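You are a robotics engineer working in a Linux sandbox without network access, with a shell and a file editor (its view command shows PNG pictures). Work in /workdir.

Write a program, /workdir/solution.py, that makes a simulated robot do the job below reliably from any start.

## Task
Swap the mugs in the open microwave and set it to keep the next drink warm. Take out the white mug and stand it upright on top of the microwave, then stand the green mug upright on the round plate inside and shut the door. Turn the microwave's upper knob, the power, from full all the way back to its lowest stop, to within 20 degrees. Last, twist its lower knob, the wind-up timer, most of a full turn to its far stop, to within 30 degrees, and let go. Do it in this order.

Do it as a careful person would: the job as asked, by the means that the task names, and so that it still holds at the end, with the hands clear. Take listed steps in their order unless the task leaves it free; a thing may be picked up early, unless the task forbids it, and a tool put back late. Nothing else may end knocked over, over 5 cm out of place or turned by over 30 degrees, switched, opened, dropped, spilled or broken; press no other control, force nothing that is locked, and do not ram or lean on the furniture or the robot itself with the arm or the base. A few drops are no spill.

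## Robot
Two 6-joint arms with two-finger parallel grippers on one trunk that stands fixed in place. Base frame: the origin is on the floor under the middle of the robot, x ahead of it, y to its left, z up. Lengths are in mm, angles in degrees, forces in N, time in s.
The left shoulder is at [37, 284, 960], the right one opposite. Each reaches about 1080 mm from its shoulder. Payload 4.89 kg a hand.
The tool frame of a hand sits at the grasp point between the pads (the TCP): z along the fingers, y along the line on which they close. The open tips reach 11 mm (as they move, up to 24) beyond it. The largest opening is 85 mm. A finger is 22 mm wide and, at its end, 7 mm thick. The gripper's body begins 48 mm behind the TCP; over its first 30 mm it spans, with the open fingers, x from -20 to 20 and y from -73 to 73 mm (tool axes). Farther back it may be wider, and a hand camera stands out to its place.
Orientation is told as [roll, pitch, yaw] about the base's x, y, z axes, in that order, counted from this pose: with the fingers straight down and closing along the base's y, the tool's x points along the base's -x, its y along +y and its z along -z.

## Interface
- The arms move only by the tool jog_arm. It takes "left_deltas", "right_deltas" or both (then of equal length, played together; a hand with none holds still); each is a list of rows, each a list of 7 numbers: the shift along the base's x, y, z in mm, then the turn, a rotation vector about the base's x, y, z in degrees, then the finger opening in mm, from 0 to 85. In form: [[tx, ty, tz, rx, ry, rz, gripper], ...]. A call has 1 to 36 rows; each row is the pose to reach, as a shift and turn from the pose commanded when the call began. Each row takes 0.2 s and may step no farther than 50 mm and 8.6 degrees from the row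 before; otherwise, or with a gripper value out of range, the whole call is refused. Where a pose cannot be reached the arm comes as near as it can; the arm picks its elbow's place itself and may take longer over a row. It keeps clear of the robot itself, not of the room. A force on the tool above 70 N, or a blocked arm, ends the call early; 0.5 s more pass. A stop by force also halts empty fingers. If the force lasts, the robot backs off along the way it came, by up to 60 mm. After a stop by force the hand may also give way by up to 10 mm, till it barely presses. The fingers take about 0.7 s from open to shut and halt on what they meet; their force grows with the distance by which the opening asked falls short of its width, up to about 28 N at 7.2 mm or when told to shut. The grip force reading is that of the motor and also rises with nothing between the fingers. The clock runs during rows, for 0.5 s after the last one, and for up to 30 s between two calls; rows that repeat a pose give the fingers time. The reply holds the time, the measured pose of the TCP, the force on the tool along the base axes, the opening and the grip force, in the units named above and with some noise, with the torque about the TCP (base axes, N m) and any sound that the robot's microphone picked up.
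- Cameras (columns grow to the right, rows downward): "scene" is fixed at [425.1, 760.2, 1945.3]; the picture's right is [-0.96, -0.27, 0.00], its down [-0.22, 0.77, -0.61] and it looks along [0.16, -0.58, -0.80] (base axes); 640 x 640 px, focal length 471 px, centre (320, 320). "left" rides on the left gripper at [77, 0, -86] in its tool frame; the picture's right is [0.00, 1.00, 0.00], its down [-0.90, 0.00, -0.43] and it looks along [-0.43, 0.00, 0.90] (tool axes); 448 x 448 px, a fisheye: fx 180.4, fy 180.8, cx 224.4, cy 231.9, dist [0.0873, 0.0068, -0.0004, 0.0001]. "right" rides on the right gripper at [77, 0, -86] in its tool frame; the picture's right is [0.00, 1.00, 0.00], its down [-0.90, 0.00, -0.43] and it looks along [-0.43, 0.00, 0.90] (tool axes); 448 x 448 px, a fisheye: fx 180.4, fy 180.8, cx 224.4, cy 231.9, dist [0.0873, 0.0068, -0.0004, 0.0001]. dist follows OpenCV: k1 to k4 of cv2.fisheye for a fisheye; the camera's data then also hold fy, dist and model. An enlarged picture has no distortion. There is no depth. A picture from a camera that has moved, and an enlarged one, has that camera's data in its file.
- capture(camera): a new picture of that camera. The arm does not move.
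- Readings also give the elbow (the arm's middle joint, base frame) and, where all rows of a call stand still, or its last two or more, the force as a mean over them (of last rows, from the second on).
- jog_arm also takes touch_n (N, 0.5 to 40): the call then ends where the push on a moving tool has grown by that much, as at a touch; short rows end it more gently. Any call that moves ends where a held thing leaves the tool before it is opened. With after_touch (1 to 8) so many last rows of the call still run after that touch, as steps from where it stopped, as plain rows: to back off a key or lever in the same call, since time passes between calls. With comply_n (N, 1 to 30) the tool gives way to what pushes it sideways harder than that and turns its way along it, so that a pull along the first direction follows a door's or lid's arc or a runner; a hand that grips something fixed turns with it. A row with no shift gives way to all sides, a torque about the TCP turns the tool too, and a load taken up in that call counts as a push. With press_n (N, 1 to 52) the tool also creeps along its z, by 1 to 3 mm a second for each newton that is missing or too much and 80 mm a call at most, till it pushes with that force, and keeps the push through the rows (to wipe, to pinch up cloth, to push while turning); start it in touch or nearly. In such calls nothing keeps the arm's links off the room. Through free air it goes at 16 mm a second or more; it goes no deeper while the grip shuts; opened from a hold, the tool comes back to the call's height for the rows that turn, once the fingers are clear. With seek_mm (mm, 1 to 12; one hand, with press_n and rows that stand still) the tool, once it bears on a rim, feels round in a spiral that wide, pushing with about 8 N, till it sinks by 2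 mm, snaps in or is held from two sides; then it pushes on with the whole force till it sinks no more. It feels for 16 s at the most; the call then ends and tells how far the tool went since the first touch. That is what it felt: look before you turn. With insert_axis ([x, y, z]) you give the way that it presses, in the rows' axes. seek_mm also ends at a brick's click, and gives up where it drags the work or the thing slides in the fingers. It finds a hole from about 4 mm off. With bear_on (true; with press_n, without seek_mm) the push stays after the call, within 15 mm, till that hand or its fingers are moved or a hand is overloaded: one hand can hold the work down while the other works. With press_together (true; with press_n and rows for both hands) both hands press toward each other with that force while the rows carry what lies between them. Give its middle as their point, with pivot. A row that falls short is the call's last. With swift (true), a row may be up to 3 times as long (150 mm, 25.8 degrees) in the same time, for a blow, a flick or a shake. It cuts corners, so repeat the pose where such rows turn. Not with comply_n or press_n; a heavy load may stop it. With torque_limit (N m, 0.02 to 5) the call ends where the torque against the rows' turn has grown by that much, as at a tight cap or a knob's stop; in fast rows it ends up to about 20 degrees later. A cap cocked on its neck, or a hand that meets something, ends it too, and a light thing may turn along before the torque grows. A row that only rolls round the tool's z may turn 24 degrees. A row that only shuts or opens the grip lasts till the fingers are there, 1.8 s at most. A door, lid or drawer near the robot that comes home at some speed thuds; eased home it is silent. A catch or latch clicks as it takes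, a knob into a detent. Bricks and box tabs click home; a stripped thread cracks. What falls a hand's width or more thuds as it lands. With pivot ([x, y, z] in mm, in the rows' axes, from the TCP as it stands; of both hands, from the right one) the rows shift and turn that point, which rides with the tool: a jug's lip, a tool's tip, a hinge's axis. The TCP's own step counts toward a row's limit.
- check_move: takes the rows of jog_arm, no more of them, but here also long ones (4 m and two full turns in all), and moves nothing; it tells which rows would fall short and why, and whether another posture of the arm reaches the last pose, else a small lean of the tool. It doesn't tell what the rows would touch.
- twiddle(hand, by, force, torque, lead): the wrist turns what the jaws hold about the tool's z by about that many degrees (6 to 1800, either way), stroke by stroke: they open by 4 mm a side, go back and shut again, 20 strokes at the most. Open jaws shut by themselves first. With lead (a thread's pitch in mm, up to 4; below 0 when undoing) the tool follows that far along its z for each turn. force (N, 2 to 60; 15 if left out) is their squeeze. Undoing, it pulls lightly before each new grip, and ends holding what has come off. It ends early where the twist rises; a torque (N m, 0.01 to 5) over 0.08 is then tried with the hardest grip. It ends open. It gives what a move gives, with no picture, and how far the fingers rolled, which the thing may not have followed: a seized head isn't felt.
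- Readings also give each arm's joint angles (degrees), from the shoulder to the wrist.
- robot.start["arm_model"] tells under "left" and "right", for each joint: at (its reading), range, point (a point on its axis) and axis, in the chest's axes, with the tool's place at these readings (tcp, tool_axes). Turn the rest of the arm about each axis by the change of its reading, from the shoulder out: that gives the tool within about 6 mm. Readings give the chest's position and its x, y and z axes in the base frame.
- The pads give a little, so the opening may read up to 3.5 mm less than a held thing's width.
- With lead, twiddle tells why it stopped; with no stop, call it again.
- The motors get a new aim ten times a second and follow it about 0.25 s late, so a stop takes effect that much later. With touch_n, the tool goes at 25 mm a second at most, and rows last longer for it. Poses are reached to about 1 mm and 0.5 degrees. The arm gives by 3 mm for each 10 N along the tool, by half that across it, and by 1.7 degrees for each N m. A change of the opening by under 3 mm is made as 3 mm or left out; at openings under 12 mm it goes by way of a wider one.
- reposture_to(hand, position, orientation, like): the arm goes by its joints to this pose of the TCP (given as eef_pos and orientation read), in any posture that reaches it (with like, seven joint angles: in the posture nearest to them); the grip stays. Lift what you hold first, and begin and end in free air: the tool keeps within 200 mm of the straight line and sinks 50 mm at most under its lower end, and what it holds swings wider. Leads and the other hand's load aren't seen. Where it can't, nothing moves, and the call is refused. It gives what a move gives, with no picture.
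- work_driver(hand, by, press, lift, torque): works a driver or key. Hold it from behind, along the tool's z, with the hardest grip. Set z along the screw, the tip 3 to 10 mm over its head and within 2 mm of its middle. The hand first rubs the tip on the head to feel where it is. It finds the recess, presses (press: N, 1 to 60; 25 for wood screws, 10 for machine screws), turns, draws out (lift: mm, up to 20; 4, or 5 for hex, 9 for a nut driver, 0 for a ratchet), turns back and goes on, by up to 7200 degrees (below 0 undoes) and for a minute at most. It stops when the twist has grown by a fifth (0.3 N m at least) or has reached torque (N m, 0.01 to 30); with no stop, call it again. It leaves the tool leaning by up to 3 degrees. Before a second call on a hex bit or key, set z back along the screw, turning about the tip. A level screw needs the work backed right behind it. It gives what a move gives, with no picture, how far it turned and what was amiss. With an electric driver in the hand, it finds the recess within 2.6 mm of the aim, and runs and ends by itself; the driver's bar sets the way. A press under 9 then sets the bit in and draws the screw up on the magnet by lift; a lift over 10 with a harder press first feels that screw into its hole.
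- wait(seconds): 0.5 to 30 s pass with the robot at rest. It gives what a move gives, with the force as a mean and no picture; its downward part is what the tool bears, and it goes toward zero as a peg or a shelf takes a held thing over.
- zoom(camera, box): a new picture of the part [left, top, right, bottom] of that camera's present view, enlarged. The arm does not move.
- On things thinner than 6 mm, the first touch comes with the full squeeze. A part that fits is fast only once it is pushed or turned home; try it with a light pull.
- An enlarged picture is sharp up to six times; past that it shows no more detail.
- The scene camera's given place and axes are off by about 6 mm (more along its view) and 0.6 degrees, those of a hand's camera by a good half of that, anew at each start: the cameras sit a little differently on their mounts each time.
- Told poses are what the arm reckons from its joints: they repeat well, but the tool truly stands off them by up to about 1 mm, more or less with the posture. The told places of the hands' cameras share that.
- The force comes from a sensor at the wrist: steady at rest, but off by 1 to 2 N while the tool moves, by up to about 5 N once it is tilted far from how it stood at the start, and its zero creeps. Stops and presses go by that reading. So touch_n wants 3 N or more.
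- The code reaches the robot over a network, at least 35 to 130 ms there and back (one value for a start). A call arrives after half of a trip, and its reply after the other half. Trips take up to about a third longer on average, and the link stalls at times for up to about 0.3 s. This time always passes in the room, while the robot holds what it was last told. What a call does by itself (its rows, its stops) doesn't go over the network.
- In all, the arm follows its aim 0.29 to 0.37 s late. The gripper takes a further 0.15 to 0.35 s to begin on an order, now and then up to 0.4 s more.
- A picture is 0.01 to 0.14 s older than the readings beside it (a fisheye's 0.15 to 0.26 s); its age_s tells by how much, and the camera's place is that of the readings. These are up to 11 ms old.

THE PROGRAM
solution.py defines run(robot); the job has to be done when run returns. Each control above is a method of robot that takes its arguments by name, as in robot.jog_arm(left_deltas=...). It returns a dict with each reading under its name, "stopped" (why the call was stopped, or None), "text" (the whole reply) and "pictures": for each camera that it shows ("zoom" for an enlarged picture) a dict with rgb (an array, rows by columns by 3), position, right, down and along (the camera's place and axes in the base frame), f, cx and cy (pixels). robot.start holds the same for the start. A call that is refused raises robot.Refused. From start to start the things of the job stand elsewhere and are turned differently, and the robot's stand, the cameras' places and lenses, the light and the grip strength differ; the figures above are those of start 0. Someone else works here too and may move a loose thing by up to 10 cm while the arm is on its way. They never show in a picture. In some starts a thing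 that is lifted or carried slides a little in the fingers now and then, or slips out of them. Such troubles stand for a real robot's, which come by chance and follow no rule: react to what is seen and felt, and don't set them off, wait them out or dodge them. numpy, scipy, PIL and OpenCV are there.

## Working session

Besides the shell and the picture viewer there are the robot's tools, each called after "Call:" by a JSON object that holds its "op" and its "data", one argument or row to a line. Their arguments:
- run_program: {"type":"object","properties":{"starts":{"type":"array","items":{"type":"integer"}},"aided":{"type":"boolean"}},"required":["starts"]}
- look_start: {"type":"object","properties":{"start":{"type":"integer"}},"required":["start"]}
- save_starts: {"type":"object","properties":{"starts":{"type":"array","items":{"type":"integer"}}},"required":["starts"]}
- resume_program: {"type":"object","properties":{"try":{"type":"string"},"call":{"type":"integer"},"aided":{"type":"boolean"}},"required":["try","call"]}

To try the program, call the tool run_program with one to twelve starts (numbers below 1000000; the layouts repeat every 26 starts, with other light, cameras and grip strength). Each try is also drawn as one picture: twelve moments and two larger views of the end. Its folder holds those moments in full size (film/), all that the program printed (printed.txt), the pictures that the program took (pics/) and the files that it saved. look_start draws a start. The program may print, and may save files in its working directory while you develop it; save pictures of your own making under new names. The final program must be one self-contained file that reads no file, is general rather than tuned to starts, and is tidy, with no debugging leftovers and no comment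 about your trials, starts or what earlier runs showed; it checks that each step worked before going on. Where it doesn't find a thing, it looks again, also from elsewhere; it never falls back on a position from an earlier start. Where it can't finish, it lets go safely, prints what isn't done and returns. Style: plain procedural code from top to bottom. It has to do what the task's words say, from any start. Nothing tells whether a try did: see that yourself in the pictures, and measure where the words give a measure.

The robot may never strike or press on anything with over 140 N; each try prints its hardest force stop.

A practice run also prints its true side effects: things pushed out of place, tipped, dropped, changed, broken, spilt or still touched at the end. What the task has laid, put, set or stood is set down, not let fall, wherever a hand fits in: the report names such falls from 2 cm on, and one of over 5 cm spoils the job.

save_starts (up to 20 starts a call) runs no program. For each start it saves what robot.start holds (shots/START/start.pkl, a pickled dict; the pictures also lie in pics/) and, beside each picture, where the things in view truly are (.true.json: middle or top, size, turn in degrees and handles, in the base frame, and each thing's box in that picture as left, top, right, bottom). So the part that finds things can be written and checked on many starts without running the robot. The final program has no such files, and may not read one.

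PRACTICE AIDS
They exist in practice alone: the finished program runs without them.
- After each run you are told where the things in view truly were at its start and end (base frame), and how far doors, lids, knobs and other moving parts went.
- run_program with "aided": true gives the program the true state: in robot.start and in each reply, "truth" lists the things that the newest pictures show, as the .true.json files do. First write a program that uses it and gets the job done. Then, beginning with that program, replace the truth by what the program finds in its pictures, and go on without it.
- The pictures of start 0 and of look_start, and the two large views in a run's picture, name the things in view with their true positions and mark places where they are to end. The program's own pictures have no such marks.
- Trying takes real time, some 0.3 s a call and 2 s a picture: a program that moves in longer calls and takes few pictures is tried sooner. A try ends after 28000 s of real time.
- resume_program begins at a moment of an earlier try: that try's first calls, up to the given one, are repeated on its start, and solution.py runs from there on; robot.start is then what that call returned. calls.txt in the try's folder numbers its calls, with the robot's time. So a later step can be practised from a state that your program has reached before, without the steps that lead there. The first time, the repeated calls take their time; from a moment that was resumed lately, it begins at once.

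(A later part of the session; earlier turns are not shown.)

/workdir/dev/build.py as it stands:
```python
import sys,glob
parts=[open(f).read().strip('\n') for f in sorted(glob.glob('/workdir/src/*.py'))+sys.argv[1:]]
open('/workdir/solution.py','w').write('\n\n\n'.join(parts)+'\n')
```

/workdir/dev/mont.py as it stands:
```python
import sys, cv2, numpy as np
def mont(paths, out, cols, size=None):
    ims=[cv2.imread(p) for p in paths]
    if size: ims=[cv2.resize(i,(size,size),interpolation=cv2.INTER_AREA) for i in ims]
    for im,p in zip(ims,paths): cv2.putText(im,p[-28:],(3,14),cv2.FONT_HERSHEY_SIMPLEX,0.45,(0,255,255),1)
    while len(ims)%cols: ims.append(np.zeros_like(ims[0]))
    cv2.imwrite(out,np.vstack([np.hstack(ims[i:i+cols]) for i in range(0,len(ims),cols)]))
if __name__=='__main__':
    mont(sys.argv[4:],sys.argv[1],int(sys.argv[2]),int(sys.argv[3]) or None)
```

Call:
{"op": "run_program", "data": {
  "starts": [0,5,10,3],
  "aided": true
}}

```text
start 0: the program crashed; ended at 215 s after 128 calls; force stops 0; side effects: tea mug tipped; spilled 180 ml or g; tea mug was dropped, not set down; something was spilt; picture: runs/016_start0/film.png
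truly, at the start (base frame, mm): mug middle [821.0, 254.0, 1077.0], turned 36.0 degrees; microwave top top [848.0, 200.0, 1250.0], turned -90.0 degrees; mug middle [843.0, -288.0, 1025.0], turned 45.0 degrees; microwave door middle [482.0, 444.0, 1121.0], turned to 100.0 degrees (shut 0.0, open 100.0); microwave power dial middle [640.0, 26.0, 1174.0], turned to 180.0 degrees (shut 0.0, open 180.0); microwave timer dial middle [640.0, 26.0, 1077.0], turned to 0.0 degrees (shut 0.0, open 300.0)
truly, at the end (base frame, mm): mug middle [792.0, 210.0, 1295.0], turned 32.0 degrees; microwave top top [848.0, 200.0, 1250.0], turned -90.0 degrees; microwave door middle [482.0, 444.0, 1121.0], turned to 100.0 degrees (shut 0.0, open 100.0); microwave power dial middle [640.0, 26.0, 1174.0], turned to 180.0 degrees (shut 0.0, open 180.0); microwave timer dial middle [640.0, 26.0, 1077.0], turned to 0.0 degrees (shut 0.0, open 300.0); mug middle [823.0, -438.0, 1025.0], turned -110.0 degrees
truly, parts that move: microwave door turns from 0 (shut) to 100 (open) degrees: 100 at the start, 100 to 100 on the way, 100 at the end; microwave power dial turns from 0 (shut) to 180 (open) degrees: 180 at the start, 180 to 180 on the way, 180 at the end; microwave timer dial turns from 0 (shut) to 300 (open) degrees: 0 at the start, 0 to 0 on the way, 0 at the end; microwave turntable turns from 0 (shut) to 90 (open) degrees: -0 at the start, -0 to -0 on the way, -0 at the end; radio volume knob turns from 0 (shut) to 270 (open) degrees: 0 at the start, 0 to 0 on the way, 0 at the end; radio tuning knob turns from 0 (shut) to 270 (open) degrees: 0 at the start, 0 to 0 on the way, 0 at the end
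-4.3 [  19.5 -420.    71.9] F [-0.1, 1.1, 0.5] w 78.0  
    down mug rel [  2.    0.5 -70.9] handle -48 tilt 1
156s right touched 0.6 [  19.5 -420.    71.9] F [0.2, 1.3, 0.6] w 78.0  
163s right left it [0.5 0.4 0. ] [  15.5 -422.4  127.3] F [0.0, 0.2, 0.0] w 85.2  
180s left at reach green [ 5. 25. 62.  1.] [0. 0. 0.] [ -40.6 -424.4   83.3] F [0.5, 2.2, 2.5] w 85.2  
    hold mug rel [  0.7  -0.1 -61.6] handle -13 tilt 0
185s left at hold [  20.  -419.2   61.6] F [0.4, 1.8, 2.1] w 85.2  
188s left gripped [  19.9 -419.4   61.7] F [0.7, 1.3, 2.6] w 78.9  
    lifted mug rel [  0.2  -0.  -61.4] handle -13 tilt 0
191s left lifted [  -2.5 -421.3   91.4] F [0.8, 1.7, -2.5] w 78.9  
!! 194.0 ['heard: thud'] stopped in row 11 (left hand): the held thing left the tool; the commanded pose is now the measured one
195s left carried [ -64.2 -352.1  154.2] F [0.8, 2.0, 2.6] w 0.0  ['heard: thud']
tilt {'name': 'mug', 'centre': [-383.0, -1172.0, 30.0], 'size': [117.0, 78.0, 90.0], 'yaw': -118.0, 'tilt': 89, 'foot_top_z': [-34.0, 94.0], 'handles': [[-410.0, -1208.0, 5.0]]}
tilt {'name': 'mug', 'centre': [-383.0, -1172.0, 30.0], 'size': [117.0, 78.0, 90.0], 'yaw': -118.0, 'tilt': 89, 'foot_top_z': [-34.0, 94.0], 'handles': [[-410.0, -1208.0, 5.0]]}
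tilt {'name': 'mug', 'centre': [-383.0, -1172.0, 30.0], 'size': [117.0, 78.0, 90.0], 'yaw': -118.0, 'tilt': 89, 'foot_top_z': [-34.0, 94.0], 'handles': [[-410.0, -1208.0, 5.0]]}
tilt {'name': 'mug', 'centre': [-383.0, -1172.0, 30.0], 'size': [117.0, 78.0, 90.0], 'yaw': -118.0, 'tilt': 89, 'foot_top_z': [-34.0, 94.0], 'handles': [[-410.0, -1208.0, 5.0]]}
Traceback (most recent call last):
  File "solution.py", line 912, in run
    try: _run(robot)
         ~~~~^^^^^^^
  File "solution.py", line 868, in run
    step(robot, job)
    ~~~~^^^^^^^^^^^^
  File "solution.py", line 771, in put_in_green
    bring(robot, job, "green", find_green, plan_green, PLATE[2])
    ~~~~~^^^^^^^^^^^^^^^^^^^^^^^^^^^^^^^^^^^^^^^^^^^^^^^^^^^^^^^
  File "solution.py", line 758, in bring
    find(robot, job)
    ~~~~^^^^^^^^^^^^
  File "solution.py", line 687, in find_green
    close = [enlarge(robot, job, views[1], mug[:3] + 45 * UP, 110)]
                                           ~~~^^^^
TypeError: 'NoneType' object is not subscriptable

start 5: the program crashed; ended at 15 s after 14 calls; force stops 0; side effects: none; picture: runs/016_start5/film.png
truly, at the start (base frame, mm): mug middle [730.0, -319.0, 1077.0], turned -147.0 degrees; microwave top top [748.0, -300.0, 1250.0], turned -90.0 degrees; mug middle [812.0, -624.0, 1025.0], turned -55.0 degrees; microwave plate top [734.0, -253.0, 1032.0], turned -90.0 degrees; microwave door middle [382.0, -56.0, 1121.0], turned to 100.0 degrees (shut 0.0, open 100.0); microwave power dial middle [540.0, -474.0, 1174.0], turned to 180.0 degrees (shut 0.0, open 180.0); microwave timer dial middle [540.0, -474.0, 1077.0], turned to 0.0 degrees (shut 0.0, open 300.0)
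truly, at the end (base frame, mm): mug middle [730.0, -319.0, 1077.0], turned -147.0 degrees; microwave top top [748.0, -300.0, 1250.0], turned -90.0 degrees; mug middle [812.0, -624.0, 1025.0], turned -55.0 degrees; microwave plate top [734.0, -253.0, 1032.0], turned -90.0 degrees; microwave door middle [382.0, -56.0, 1121.0], turned to 100.0 degrees (shut 0.0, open 100.0); microwave power dial middle [540.0, -474.0, 1174.0], turned to 180.0 degrees (shut 0.0, open 180.0); microwave timer dial middle [540.0, -474.0, 1077.0], turned to 0.0 degrees (shut 0.0, open 300.0)
truly, parts that move: microwave door turns from 0 (shut) to 100 (open) degrees: 100 at the start, 100 to 100 on the way, 100 at the end; microwave power dial turns from 0 (shut) to 180 (open) degrees: 180 at the start, 180 to 180 on the way, 180 at the end; microwave timer dial turns from 0 (shut) to 300 (open) degrees: 0 at the start, 0 to 0 on the way, 0 at the end
reach, approached as far as the arm can: row 11 (row 11: joint 3 at its end (1 is at the shoulder); short by 5.0 mm and 0.0 degrees)'] None
!! 9.3 ['left hand out of reach, approached as far as the arm can: row 1 (row 1: joint 3 at its end (1 is at the shoulder); short by 7.0 mm and 0.0 degrees)'] None
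!! 10.1 ['left hand out of reach, approached as far as the arm can: row 1 (row 1: joint 3 at its end (1 is at the shoulder); short by 6.0 mm and 0.0 degrees)'] None
!! 11.0 ['left hand out of reach, approached as far as the arm can: row 1 (row 1: joint 3 at its end (1 is at the shoulder); short by 7.0 mm and 0.0 degrees)'] None
!! 11.9 ['left hand out of reach, approached as far as the arm can: row 1 (row 1: joint 3 at its end (1 is at the shoulder); short by 6.0 mm and 0.0 degrees)'] None
!! 12.7 ['left hand out of reach, approached as far as the arm can: row 1 (row 1: joint 3 at its end (1 is at the shoulder); short by 7.0 mm and 0.0 degrees)'] None
!! 13.6 ['left hand out of reach, approached as far as the arm can: row 1 (row 1: joint 3 at its end (1 is at the shoulder); short by 6.0 mm and 0.0 degrees)'] None
!! 14.5 ['left hand out of reach, approached as far as the arm can: row 1 (row 1: joint 3 at its end (1 is at the shoulder); short by 7.0 mm and 0.0 degrees)'] None
!! 15.4 ['left hand out of reach, approached as far as the arm can: row 1 (row 1: joint 3 at its end (1 is at the shoulder); short by 6.0 mm and 0.0 degrees)'] None
Traceback (most recent call last):
  File "solution.py", line 912, in run
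    try: _run(robot)
         ~~~~^^^^^^^
  File "solution.py", line 868, in run
    step(robot, job)
    ~~~~^^^^^^^^^^^^
  File "solution.py", line 659, in find_oven
    calibrate(robot, job, job["hand"])
    ~~~~~~~~~^^^^^^^^^^^^^^^^^^^^^^^^^
  File "solution.py", line 664, in calibrate
    take_turn(robot, job, hand)
    ~~~~~~~~~^^^^^^^^^^^^^^^^^^
  File "solution.py", line 602, in take_turn
    park(robot, job, OTHER[hand])
    ~~~~^^^^^^^^^^^^^^^^^^^^^^^^^
  File "solution.py", line 597, in park
    travel(robot, job, hand, pose)
    ~~~~~~^^^^^^^^^^^^^^^^^^^^^^^^
  File "solution.py", line 590, in travel
    raise Trouble(f"the {hand} arm cannot get where it is needed")
<run_path>.Trouble: the left arm cannot get where it is needed

start 10: the program crashed; ended at 17 s after 14 calls; force stops 0; side effects: none; picture: runs/016_start10/film.png
truly, at the start (base frame, mm): mug middle [590.0, 348.0, 1077.0], turned 34.0 degrees; microwave top top [648.0, 300.0, 1250.0], turned -90.0 degrees; mug middle [612.0, -83.0, 1025.0], turned 37.0 degrees; microwave plate top [634.0, 348.0, 1032.0], turned -90.0 degrees; microwave door middle [282.0, 544.0, 1121.0], turned to 100.0 degrees (shut 0.0, open 100.0); microwave power dial middle [440.0, 127.0, 1174.0], turned to 180.0 degrees (shut 0.0, open 180.0); microwave timer dial middle [440.0, 127.0, 1077.0], turned to 0.0 degrees (shut 0.0, open 300.0); mug middle [624.0, -337.0, 1025.0], turned -110.0 degrees; bread roll middle [573.0, -510.0, 1007.0]; radio tuning knob middle [911.0, -269.0, 1036.0], turned to 0.0 degrees (shut 0.0, open 270.0); radio volume knob middle [911.0, -222.0, 1036.0], turned to 0.0 degrees (shut 0.0, open 270.0)
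truly, at the end (base frame, mm): mug middle [590.0, 348.0, 1077.0], turned 34.0 degrees; microwave top top [648.0, 300.0, 1250.0], turned -90.0 degrees; mug middle [612.0, -83.0, 1025.0], turned 37.0 degrees; microwave plate top [634.0, 348.0, 1032.0], turned -90.0 degrees; microwave door middle [282.0, 544.0, 1121.0], turned to 100.0 degrees (shut 0.0, open 100.0); microwave power dial middle [440.0, 127.0, 1174.0], turned to 180.0 degrees (shut 0.0, open 180.0); microwave timer dial middle [440.0, 127.0, 1077.0], turned to 0.0 degrees (shut 0.0, open 300.0); bowl middle [940.0, -190.0, 1448.0], turned 180.0 degrees
truly, parts that move: microwave door turns from 0 (shut) to 100 (open) degrees: 100 at the start, 100 to 100 on the way, 100 at the end; microwave power dial turns from 0 (shut) to 180 (open) degrees: 180 at the start, 180 to 180 on the way, 180 at the end; microwave timer dial turns from 0 (shut) to 300 (open) degrees: 0 at the start, 0 to 0 on the way, 0 at the end; radio tuning knob turns from 0 (shut) to 270 (open) degrees: 0 at the start, 0 to 0 on the way, 0 at the end; radio volume knob turns from 0 (shut) to 270 (open) degrees: 0 at the start, 0 to 0 on the way, 0 at the end
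proached as far as the arm can: row 11 (row 11: joint 3 at its end (1 is at the shoulder); short by 5.0 mm and 0.0 degrees)'] None
!! 9.9 ['right hand out of reach, approached as far as the arm can: row 1 (row 1: joint 3 at its end (1 is at the shoulder); short by 7.0 mm and 0.0 degrees)'] None
!! 11.0 ['right hand out of reach, approached as far as the arm can: row 1 (row 1: joint 3 at its end (1 is at the shoulder); short by 6.0 mm and 0.0 degrees)'] None
!! 12.0 ['right hand out of reach, approached as far as the arm can: row 1 (row 1: joint 3 at its end (1 is at the shoulder); short by 7.0 mm and 0.0 degrees)'] None
!! 13.0 ['right hand out of reach, approached as far as the arm can: row 1 (row 1: joint 3 at its end (1 is at the shoulder); short by 6.0 mm and 0.0 degrees)'] None
!! 14.2 ['right hand out of reach, approached as far as the arm can: row 1 (row 1: joint 3 at its end (1 is at the shoulder); short by 7.0 mm and 0.0 degrees)'] None
!! 15.2 ['right hand out of reach, approached as far as the arm can: row 1 (row 1: joint 3 at its end (1 is at the shoulder); short by 6.0 mm and 0.0 degrees)'] None
!! 16.2 ['right hand out of reach, approached as far as the arm can: row 1 (row 1: joint 3 at its end (1 is at the shoulder); short by 7.0 mm and 0.0 degrees)'] None
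!! 17.2 ['right hand out of reach, approached as far as the arm can: row 1 (row 1: joint 3 at its end (1 is at the shoulder); short by 6.0 mm and 0.0 degrees)'] None
Traceback (most recent call last):
  File "solution.py", line 912, in run
    try: _run(robot)
         ~~~~^^^^^^^
  File "solution.py", line 868, in run
    step(robot, job)
    ~~~~^^^^^^^^^^^^
  File "solution.py", line 659, in find_oven
    calibrate(robot, job, job["hand"])
    ~~~~~~~~~^^^^^^^^^^^^^^^^^^^^^^^^^
  File "solution.py", line 664, in calibrate
    take_turn(robot, job, hand)
    ~~~~~~~~~^^^^^^^^^^^^^^^^^^
  File "solution.py", line 602, in take_turn
    park(robot, job, OTHER[hand])
    ~~~~^^^^^^^^^^^^^^^^^^^^^^^^^
  File "solution.py", line 597, in park
    travel(robot, job, hand, pose)
    ~~~~~~^^^^^^^^^^^^^^^^^^^^^^^^
  File "solution.py", line 590, in travel
    raise Trouble(f"the {hand} arm cannot get where it is needed")
<run_path>.Trouble: the right arm cannot get where it is needed

start 3: the program ran to its end; ended at 447 s after 230 calls; force stops 0; side effects: none; picture: runs/016_start3/film.png
truly, at the start (base frame, mm): mug middle [806.0, 204.0, 1077.0], turned -89.0 degrees; microwave top top [848.0, 200.0, 1250.0], turned -90.0 degrees; mug middle [938.0, -213.0, 1025.0], turned 135.0 degrees; microwave plate top [834.0, 247.0, 1032.0], turned -90.0 degrees; microwave door middle [482.0, 444.0, 1121.0], turned to 100.0 degrees (shut 0.0, open 100.0); microwave power dial middle [640.0, 26.0, 1174.0], turned to 180.0 degrees (shut 0.0, open 180.0); microwave timer dial middle [640.0, 26.0, 1077.0], turned to 0.0 degrees (shut 0.0, open 300.0)
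truly, at the end (base frame, mm): mug middle [771.0, 182.0, 1295.0], turned -103.0 degrees; microwave top top [848.0, 200.0, 1250.0], turned -90.0 degrees; mug middle [822.0, 255.0, 1077.0], turned 43.0 degrees; microwave door middle [668.0, 256.0, 1121.0], turned to 0.0 degrees (shut 0.0, open 100.0); microwave power dial middle [640.0, 26.0, 1174.0], turned to 0.0 degrees (shut 0.0, open 180.0); microwave timer dial middle [640.0, 26.0, 1077.0], turned to 297.6 degrees (shut 0.0, open 300.0)
truly, parts that move: microwave door turns from 0 (shut) to 100 (open) degrees: 100 at the start, -0 to 100 on the way, 0 at the end; microwave power dial turns from 0 (shut) to 180 (open) degrees: 180 at the start, -0 to 180 on the way, 0 at the end; microwave timer dial turns from 0 (shut) to 300 (open) degrees: 0 at the start, 0 to 300 on the way, 297.6 at the end; microwave turntable turns from 0 (shut) to 90 (open) degrees: 0 at the start, -0.5 to 1596.9 on the way, 1596.9 at the end; radio volume knob turns from 0 (shut) to 270 (open) degrees: 0 at the start, 0 to 0 on the way, 0 at the end; radio tuning knob turns from 0 (shut) to 270 (open) degrees: 0 at the start, 0 to 0 on the way, 0 at the end
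left at hold [  17.9 -420.    62.1] F [-1.4, 0.8, 0.7] w 85.0  
225s left gripped [  17.8 -420.3   62.2] F [-1.7, 0.1, 0.4] w 78.4  
    lifted mug rel [  1.5   0.2 -62.5] handle 9 tilt 0
229s left lifted [  -3.4 -422.    91.5] F [-1.3, 0.6, -4.4] w 78.4  
    carried mug rel [  1.5   0.3 -62.5] handle 10 tilt 0
241s left carried [ 14.5 -16.9 145.5] F [-1.4, 0.2, -3.8] w 78.4  
248s left touch [117.7   0.  114.2] F [-1.0, -0.7, -1.6] w 78.4 stopped in row 19 (left hand): the force on the tool changed 
250s left nudged -3.5 [117.3   0.5 114.2] F [-0.9, -0.9, 0.6] w 78.4  
    down mug rel [  1.1   0.7 -62.2] handle 9 tilt 0
251s left touched -1.0 [117.2   0.5 114.2] F [-0.7, -0.6, 1.0] w 78.4  
257s left left it [-0.7  1.2  0. ] [ 57.3 -14.4 130.6] F [-0.3, 0.0, 0.6] w 85.0  
292s left swung 8.0 [-86.4 -94.2 271.2] F [-0.3, 0.1, 0.3] w 0.0  
302s left latch 18.5 [ -70.2 -131.8  267. ] F [-6.5, 1.4, -1.2] w 0.0 stopped in row 19 (left hand): the force on the tool changed 
305s left feel 19.6 [ -71.3 -130.9  267.1] F [-2.9, 0.9, -0.3] w 0.0 stopped in row 6 (left hand): the force on the tool changed  
309s left latch 6.4 [ -58.1 -130.8  266.8] F [-9.3, 0.6, 0.4] w 0.0 stopped in row 9 (left hand): the force on the tool changed  ['heard: click']
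313s left feel 6.4 [ -58.1 -131.1  266.5] F [-2.9, 0.4, -0.1] w 0.0 stopped in row 9 (left hand): the force on the tool changed  
336s right knob touch [-15.7   0.3   0.4] [ -77.7 -220.7  194.4] F [-1.5, -1.6, -1.7] w 26.2 stopped in row 8 (right hand): the force on the tool changed 
344s right stroke 33.0 [ -79.7 -221.1  194.5] F [-0.2, -1.7, -1.7] w 8.8  ['heard: click, click']
360s right knob touch [-15.5  -0.7   0. ] [ -77.5 -221.7  194. ] F [-1.1, -1.5, -1.8] w 25.5 stopped in row 8 (right hand): the force on the tool changed 
366s right stroke 0.0 [ -79.6 -221.1  194. ] F [0.0, -1.0, -1.1] w 8.8 stopped in row 15 (right hand): the torque grew by the amoun ['heard: click']
pointer 0.0
388s right knob touch [-15.5   0.2   0.1] [ -77.5 -220.8   97.1] F [-1.6, -1.7, -1.8] w 25.9 stopped in row 7 (right hand): the force on the tool changed 
398s right stroke 147.0 [ -79.4 -220.9   97.1] F [-0.3, -1.6, -1.7] w 8.8  
414s right knob touch [-15.9   0.9   0.3] [ -77.9 -220.1   97.3] F [-1.2, -1.3, -1.6] w 25.5 stopped in row 8 (right hand): the force on the tool changed 
424s right stroke 300.3125 [ -79.2 -220.8   97.3] F [-0.2, -1.5, -0.8] w 8.8 stopped in row 32 (right hand): the torque grew by the amoun 
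pointer 298.1
```

```bash
cd /workdir; cut -c1-200 runs/016_start0/printed.txt | head -48; echo; cut -c1-200 runs/016_start3/printed.txt | head -60; tail -22 runs/016_start0/calls.txt | head -14; ls runs/016_start0/pics | tail -30 | grep png
```

```text
46s left at reach white [16. 25. 62.  1.] [0. 0. 0.] [ 57.3 -18.4 130.3] F [0.8, 1.9, 1.0] w 85.2  
    hold mug rel [  1.1  -0.1 -62.2] handle 20 tilt 0
51s left at hold [118.2  -4.7 114.2] F [0.3, 1.9, 0.6] w 85.2  
54s left gripped [118.1  -4.7 114.2] F [1.0, 1.9, 1.5] w 78.3  
    lifted mug rel [  1.   -0.5 -62.6] handle 20 tilt 0
61s left lifted [ 17.2 -17.8 142.6] F [0.6, 2.0, -1.2] w 78.3  
    carried mug rel [  1.1  -0.4 -61.8] handle 19 tilt 0
73s left carried [ 68.1 -51.9 364.8] F [0.3, 1.8, -1.3] w 78.3  
77s left touch [ 88.1 -47.4 332.2] F [1.4, 1.2, 1.2] w 78.3 stopped in row 11 (left hand): the force on the tool changed 
79s left nudged -1.4 [ 88.1 -47.4 332.2] F [1.1, 1.2, 4.0] w 78.3  
    down mug rel [  1.3  -0.2 -62.2] handle 20 tilt 0
80s left touched -1.0 [ 88.1 -47.4 332.2] F [0.8, 1.4, 3.8] w 78.3  
86s left left it [ 0.4 -0.1  0. ] [ 28.7 -60.1 348.2] F [0.9, 1.7, 1.6] w 85.2  
133s right at reach green [90. 70. 70.  1.] [0. 0. 0.] [ 143.  -559.4  126. ] F [0.3, 1.0, 1.1] w 85.2  
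    hold mug rel [  1.1   0.1 -70.2] handle -45 tilt 0
    hold mug rel [-116.8   -0.4  -70.2] handle 160 tilt 0
138s right at hold [ 143.3 -549.9   70.2] F [0.4, 0.9, 1.3] w 85.2  
140s right gripped [ 143.3 -550.1   70.4] F [2.4, 0.3, 2.2] w 78.9  
    lifted mug rel [  0.6   0.4 -70.3] handle -45 tilt 0
    lifted mug rel [-120.3   -0.1  -97.3] handle 160 tilt 0
143s right lifted [ 143.6 -546.4   97.3] F [0.2, 0.9, -2.7] w 78.9  
    carried mug rel [  2.2   0.6 -72. ] handle -47 tilt 1
150s right carried [  21.4 -419.5  102. ] F [0.2, 0.3, -4.3] w 78.0  
154s right touch [  19.4 -420.3   71.8] F [-0.3, -0.1, -2.4] w 78.0 stopped in row 9 (right hand): the force on the tool changed 
155s right nudged -4.3 [  19.5 -420.    71.9] F [-0.1, 1.1, 0.5] w 78.0  
    down mug rel [  2.    0.5 -70.9] handle -48 tilt 1
156s right touched 0.6 [  19.5 -420.    71.9] F [0.2, 1.3, 0.6] w 78.0  
163s right left it [0.5 0.4 0. ] [  15.5 -422.4  127.3] F [0.0, 0.2, 0.0] w 85.2  
180s left at reach green [ 5. 25. 62.  1.] [0. 0. 0.] [ -40.6 -424.4   83.3] F [0.5, 2.2, 2.5] w 85.2  
    hold mug rel [  0.7  -0.1 -61.6] handle -13 tilt 0
185s left at hold [  20.  -419.2   61.6] F [0.4, 1.8, 2.1] w 85.2  
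188s left gripped [  19.9 -419.4   61.7] F [0.7, 1.3, 2.6] w 78.9  
    lifted mug rel [  0.2  -0.  -61.4] handle -13 tilt 0
191s left lifted [  -2.5 -421.3   91.4] F [0.8, 1.7, -2.5] w 78.9  
!! 194.0 ['heard: thud'] stopped in row 11 (left hand): the held thing left the tool; the commanded pose is now the measured one
195s left carried [ -64.2 -352.1  154.2] F [0.8, 2.0, 2.6] w 0.0  ['heard: thud']
tilt {'name': 'mug', 'centre': [-383.0, -1172.0, 30.0], 'size': [117.0, 78.0, 90.0], 'yaw': -118.0, 'tilt': 89, 'foot_top_z': [-34.0, 94.0], 'handles': [[-410.0, -1208.0, 5.0]]}
tilt {'name': 'mug', 'centre': [-383.0, -1172.0, 30.0], 'size': [117.0, 78.0, 90.0], 'yaw': -118.0, 'tilt': 89, 'foot_top_z': [-34.0, 94.0], 'handles': [[-410.0, -1208.0, 5.0]]}
tilt {'name': 'mug', 'centre': [-383.0, -1172.0, 30.0], 'size': [117.0, 78.0, 90.0], 'yaw': -118.0, 'tilt': 89, 'foot_top_z': [-34.0, 94.0], 'handles': [[-410.0, -1208.0, 5.0]]}
tilt {'name': 'mug', 'centre': [-383.0, -1172.0, 30.0], 'size': [117.0, 78.0, 90.0], 'yaw': -118.0, 'tilt': 89, 'foot_top_z': [-34.0, 94.0], 'handles': [[-410.0, -1208.0, 5.0]]}
Traceback (most recent call last):
  File "solution.py", line 912, in run
    try: _run(robot)
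         ~~~~^^^^^^^

47s left at reach white [24. 14. 90.  3.] [0. 0. 0.] [ 42.8 -32.6 148.6] F [-1.1, 0.7, 0.8] w 85.0  
    hold mug rel [  2.6   0.3 -90.8] handle -113 tilt 0
52s left at hold [117.4 -24.8 142.8] F [-1.0, -0.5, 0.9] w 85.0  
54s left gripped [117.3 -25.1 142.9] F [0.1, -1.1, 4.7] w 79.4  
    lifted mug rel [  4.    1.3 -91.1] handle -112 tilt 0
56s left lifted [117.2 -24.3 146.1] F [-0.9, -0.1, -2.2] w 79.4  
    carried mug rel [  2.9   1.  -91. ] handle -112 tilt 0
58s left carried [117.1 -24.6 147. ] F [-0.6, -0.3, -2.2] w 79.4  
64s left touch [ 77.1  -1.  143.1] F [0.0, -0.7, 1.1] w 79.4 stopped in row 18 (left hand): the force on the tool changed 
65s left nudged -2.1 [ 76.6  -1.5 142.9] F [0.2, -0.4, 3.7] w 79.4  
    down mug rel [  3.4   0.9 -90.9] handle -112 tilt 0
66s left touched -0.1 [ 76.6  -1.7 142.9] F [1.1, -0.4, 5.0] w 79.4  
73s left left it [-0.5  0.3  0. ] [ 27.  -20.  155.5] F [-0.4, 0.3, 1.2] w 85.0  
76s left at reach white [12. 22. 45.  1.] [0. 0. 0.] [ 16.4 -14.  110.8] F [-1.4, 0.3, 1.1] w 85.0  
    hold mug rel [  0.9  -0.7 -45.1] handle -100 tilt 0
81s left at hold [78.3  1.  97.1] F [-1.6, 0.7, 0.3] w 85.0  
84s left gripped [78.2  0.9 97.3] F [-2.1, 0.2, 0.5] w 76.6  
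    lifted mug rel [  1.7   1.6 -45.2] handle -100 tilt 0
87s left lifted [ 57.1 -10.6 125.2] F [-0.6, 0.7, -2.4] w 76.6  
    carried mug rel [  1.9   1.6 -45.1] handle -100 tilt 0
97s left carried [ 65.5 -46.4 346.1] F [-1.9, 1.1, -2.6] w 76.6  
101s left touch [ 87.7 -46.8 322.6] F [-2.0, 1.2, -2.6] w 76.3 stopped in row 6 (left hand): the force on the tool changed  
102s left nudged -2.5 [ 88.8 -47.3 322.5] F [-2.2, 0.3, -1.4] w 76.3  
103s left touch [ 88.8 -47.3 322.5] F [-2.2, 1.2, -0.4] w 76.3 stopped in row 2 (left hand): the force on the tool changed  
105s left nudged -2.5 [ 88.7 -47.3 322.5] F [-1.0, 0.8, 3.1] w 76.3  
    down mug rel [  0.7   1.3 -52.5] handle -103 tilt 0
106s left touched 6.3 [ 88.7 -47.3 322.5] F [0.0, 0.8, 4.2] w 76.3  
112s left left it [-0.4  1.3  0. ] [ 23.4 -45.3 328.8] F [-1.8, 1.2, 0.0] w 85.0  
163s right at reach green [80. 40. 62.  1.] [0. 0. 0.] [ 257.8 -535.7  101.2] F [1.1, -1.2, -1.0] w 85.0  
    hold mug rel [  1.1  -0.1 -61.6] handle 55 tilt 0
168s right at hold [ 265.5 -474.9   61.6] F [0.3, -2.0, -1.1] w 85.0  
171s right gripped [ 265.3 -474.9   61.7] F [1.4, -2.2, -1.4] w 77.7  
    lifted mug rel [  1.1  -0.7 -61.7] handle 54 tilt 0
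174s right lifted [ 266.7 -489.    95.7] F [0.5, -1.5, -5.5] w 77.7  
    carried mug rel [  0.7  -0.2 -61.8] handle 54 tilt 0
187s right carried [   4.7 -419.1   91.8] F [-0.6, 0.4, -4.6] w 77.7  
192s right touch [  19.6 -419.6   61.9] F [-1.2, 0.5, -3.0] w 77.7 stopped in row 10 (right hand): the force on the tool change 
193s right nudged -4.5 [  19.4 -419.4   61.9] F [-0.7, 0.0, -0.8] w 77.7  
    down mug rel [ -0.   -0.4 -61.9] handle 54 tilt 0
194s right touched -1.3 [  19.4 -419.4   61.9] F [-1.1, 0.6, -0.7] w 77.7  
201s right left it [-1.3  0.5  0. ] [ -40.3 -393.7  106.2] F [0.0, -0.1, -0.8] w 85.0  
218s left at reach green [ 5. 25. 62.  1.] [0. 0. 0.] [ -43.2 -424.4   81.7] F [-1.1, 0.6, 0.4] w 85.0  
    hold mug rel [  1.2   0.2 -62.1] handle 9 tilt 0
223s left at hold [  17.9 -420.    62.1] F [-1.4, 0.8, 0.7] w 85.0  
225s left gripped [  17.8 -420.3   62.2] F [-1.7, 0.1, 0.4] w 78.4  
    lifted mug rel [  1.5   0.2 -62.5] handle 9 tilt 0
229s left lifted [  -3.4 -422.    91.5] F [-1.3, 0.6, -4.4] w 78.4  
    carried mug rel [  1.5   0.3 -62.5] handle 10 tilt 0
241s left carried [ 14.5 -16.9 145.5] F [-1.4, 0.2, -3.8] w 78.4  
248s left touch [117.7   0.  114.2] F [-1.0, -0.7, -1.6] w 78.4 stopped in row 19 (left hand): the force on the tool changed 
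250s left nudged -3.5 [117.3   0.5 114.2] F [-0.9, -0.9, 0.6] w 78.4  
    down mug rel [  1.1   0.7 -62.2] handle 9 tilt 0
251s left touched -1.0 [117.2   0.5 114.2] F [-0.7, -0.6, 1.0] w 78.4  
257s left left it [-0.7  1.2  0. ] [ 57.3 -14.4 130.6] F [-0.3, 0.0, 0.6] w 85.0  
292s left swung 8.0 [-86.4 -94.2 271.2] F [-0.3, 0.1, 0.3] w 0.0  
302s left latch 18.5 [ -70.2 -131.8  267. ] F [-6.5, 1.4, -1.2] w 0.0 stopped in row 19 (left hand): the force on the tool changed 
305s left feel 19.6 [ -71.3 -130.9  267.1] F [-2.9, 0.9, -0.3] w 0.0 stopped in row 6 (left hand): the force on the tool changed  
309s left latch 6.4 [ -58.1 -130.8  266.8] F [-9.3, 0.6, 0.4] w 0.0 stopped in row 9 (left hand): the force on the tool changed  ['heard: click']
313s left feel 6.4 [ -58.1 -131.1  266.5] F [-2.9, 0.4, -0.1] w 0.0 stopped in row 9 (left hand): the force on the tool changed  
336s right knob touch [-15.7   0.3   0.4] [ -77.7 -220.7  194.4] F [-1.5, -1.6, -1.7] w 26.2 stopped in row 8 (right hand): the force on the tool changed 
107 180.4 s wait
108 180.5 s capture
109 180.6 s zoom
110 184.2 s jog_arm
111 185.3 s wait
112 185.3 s capture
113 187.5 s jog_arm
114 190.0 s jog_arm
115 191.1 s wait
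116 191.2 s capture
117 194.0 s jog_arm
118 195.1 s wait
119 195.2 s capture
120 197.9 s jog_arm
103_zoom.png
106_right.png
111_right.png
115_right.png
121_right.png
125_right.png
126_zoom.png
133_left.png
134_zoom.png
137_left.png
142_left.png
145_left.png
151_right.png
154_right.png
155_zoom.png
```

View /workdir/runs/016_start0/film.png

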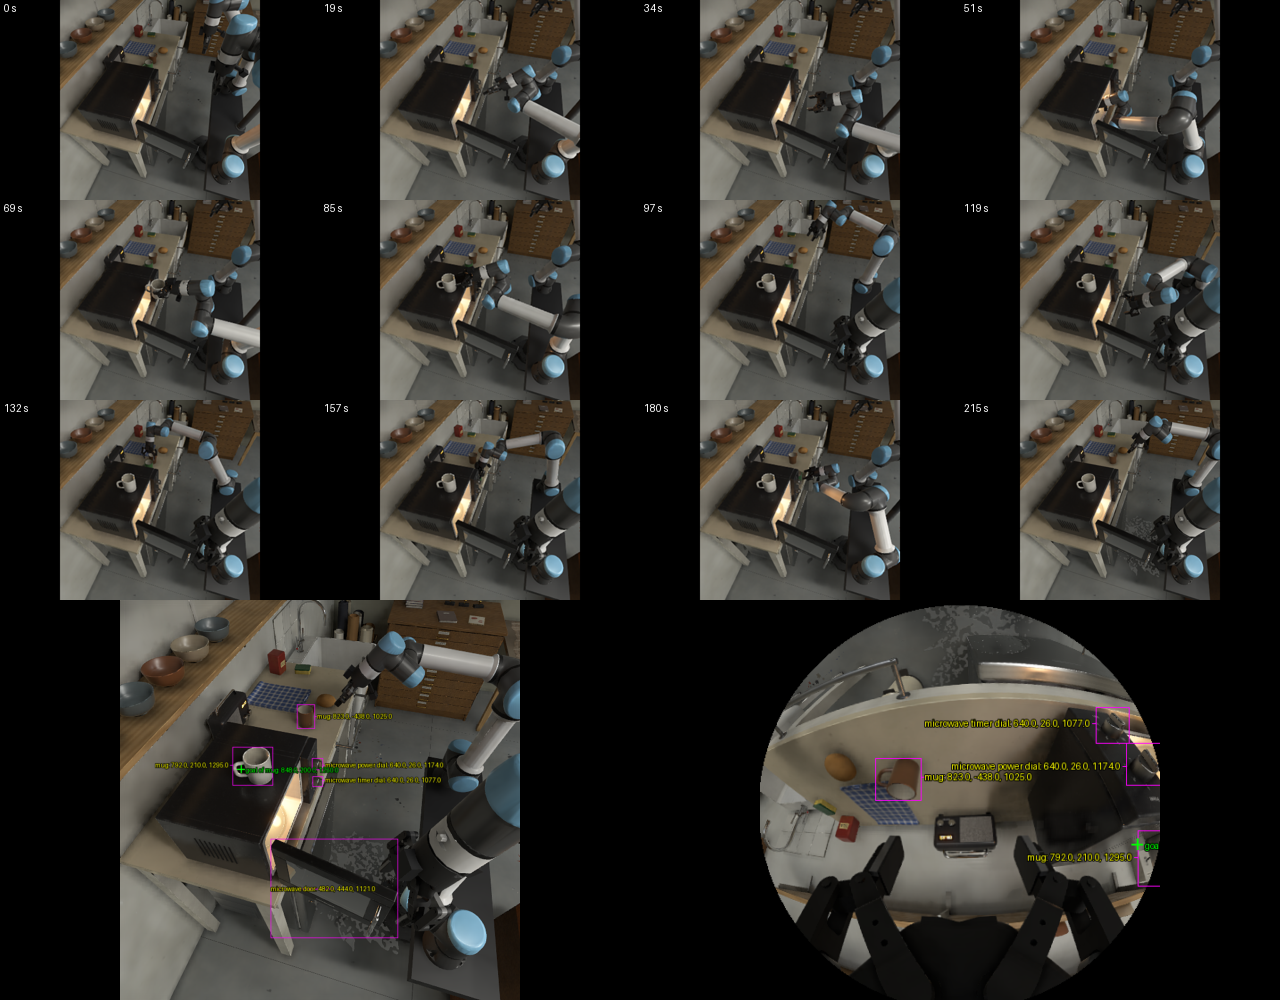

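```bash
cd /workdir && cat > dev/x_carry.py <<'EOF'
def run(robot):
    np.set_printoptions(precision=1,suppress=True,linewidth=200)
    s=robot.start
    O=np.array([686,247,980.])
    p0=np.array(s['left_eef_pos']); goal=O+[-64.2,-352.1,154.2]
    print(s['text'])
    for k in range(12):
        d=(goal-p0)/8
        r=robot.jog_arm(left_deltas=[[*(d*f),0,0,0,0] for f in (0.5,1,1,1)])
        t=robot.capture(camera='left')['truth']
        print(r['time'],np.array(r['left_eef_pos'])-O,r['left_contact_force'],r['left_moment'],r['left_gripper_width'],r['left_grasp_force'],r['stopped'],[(np.array(m['centre'])-r['left_eef_pos'],m['tilt']) for m in t if m['name']=='mug' and np.linalg.norm(np.array(m['centre'])-r['left_eef_pos'])<200])
        if r['stopped'] or k==8: break
EOF
python dev/build.py dev/x_carry.py; python dev/mont.py dev/m1.png 3 0 runs/016_start0/pics/137_left.png runs/016_start0/pics/142_left.png runs/016_start0/pics/145_left.png
```

```text
(no output)
```

Call:
{"op": "resume_program", "data": {
  "try": "016_start0",
  "call": 116,
  "aided": true
}}

```text
start 0: the program ran to its end; ended at 197 s after 8 calls; force stops 0; side effects: tea mug tipped; spilled 179 ml or g; tea mug was dropped, not set down; something was spilt; mug was let fall 93 cm into its place; picture: runs/017_start0/film.png
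truly, at the start (base frame, mm): mug middle [821.0, 254.0, 1077.0], turned 36.0 degrees; microwave top top [848.0, 200.0, 1250.0], turned -90.0 degrees; mug middle [843.0, -288.0, 1025.0], turned 45.0 degrees; microwave door middle [482.0, 444.0, 1121.0], turned to 100.0 degrees (shut 0.0, open 100.0); microwave power dial middle [640.0, 26.0, 1174.0], turned to 180.0 degrees (shut 0.0, open 180.0); microwave timer dial middle [640.0, 26.0, 1077.0], turned to 0.0 degrees (shut 0.0, open 300.0)
truly, at the end (base frame, mm): mug middle [792.0, 210.0, 1295.0], turned 32.0 degrees; microwave top top [848.0, 200.0, 1250.0], turned -90.0 degrees; mug middle [141.0, -133.0, 121.0], turned -179.0 degrees; microwave door middle [482.0, 444.0, 1121.0], turned to 100.0 degrees (shut 0.0, open 100.0); microwave power dial middle [640.0, 26.0, 1174.0], turned to 180.0 degrees (shut 0.0, open 180.0); microwave timer dial middle [640.0, 26.0, 1077.0], turned to 0.0 degrees (shut 0.0, open 300.0); mug middle [823.0, -438.0, 1025.0], turned -110.0 degrees; microwave turntable middle [834.0, 247.0, 1028.0], turned to -0.0 degrees (shut 0.0, open 90.0)
truly, parts that move: microwave door turns from 0 (shut) to 100 (open) degrees: 100 at the start, 100 to 100 on the way, 100 at the end; microwave power dial turns from 0 (shut) to 180 (open) degrees: 180 at the start, 180 to 180 on the way, 180 at the end; microwave timer dial turns from 0 (shut) to 300 (open) degrees: 0 at the start, 0 to 0 on the way, 0 at the end; microwave turntable turns from 0 (shut) to 90 (open) degrees: -0 at the start, -0 to -0 on the way, -0 at the end; radio volume knob turns from 0 (shut) to 270 (open) degrees: 0 at the start, 0 to 0 on the way, 0 at the end; radio tuning knob turns from 0 (shut) to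 270 (open) degrees: 0 at the start, 0 to 0 on the way, 0 at the end
taken
192.7 [ -10.7 -412.6   99.6] [0.7, 1.2, -2.5] [-0.04, 0.31, -0.2] 78.9 27.8 None [(array([ 19.7,  -2.4, -16.6]), 0)]
194.4 [ -17.8 -404.4  107.5] [0.7, 1.8, -2.4] [-0.07, 0.32, -0.25] 78.9 27.5 None [(array([ 19.8,  -1.6, -16.5]), 0)]
196.0 [ -25.6 -396.1  114.9] [0.9, 1.5, -2.7] [-0.06, 0.31, -0.22] 78.9 27.3 None [(array([ 19.6,  -1.9, -16.9]), 0)]
197.3 [ -33.5 -386.9  122.8] [0.6, 1.3, 2.5] [-0.06, 0.34, -0.19] 63.9 2.0 stopped in row 4 (left hand): the held thing left the tool; the commanded pose is now the measured one []
```

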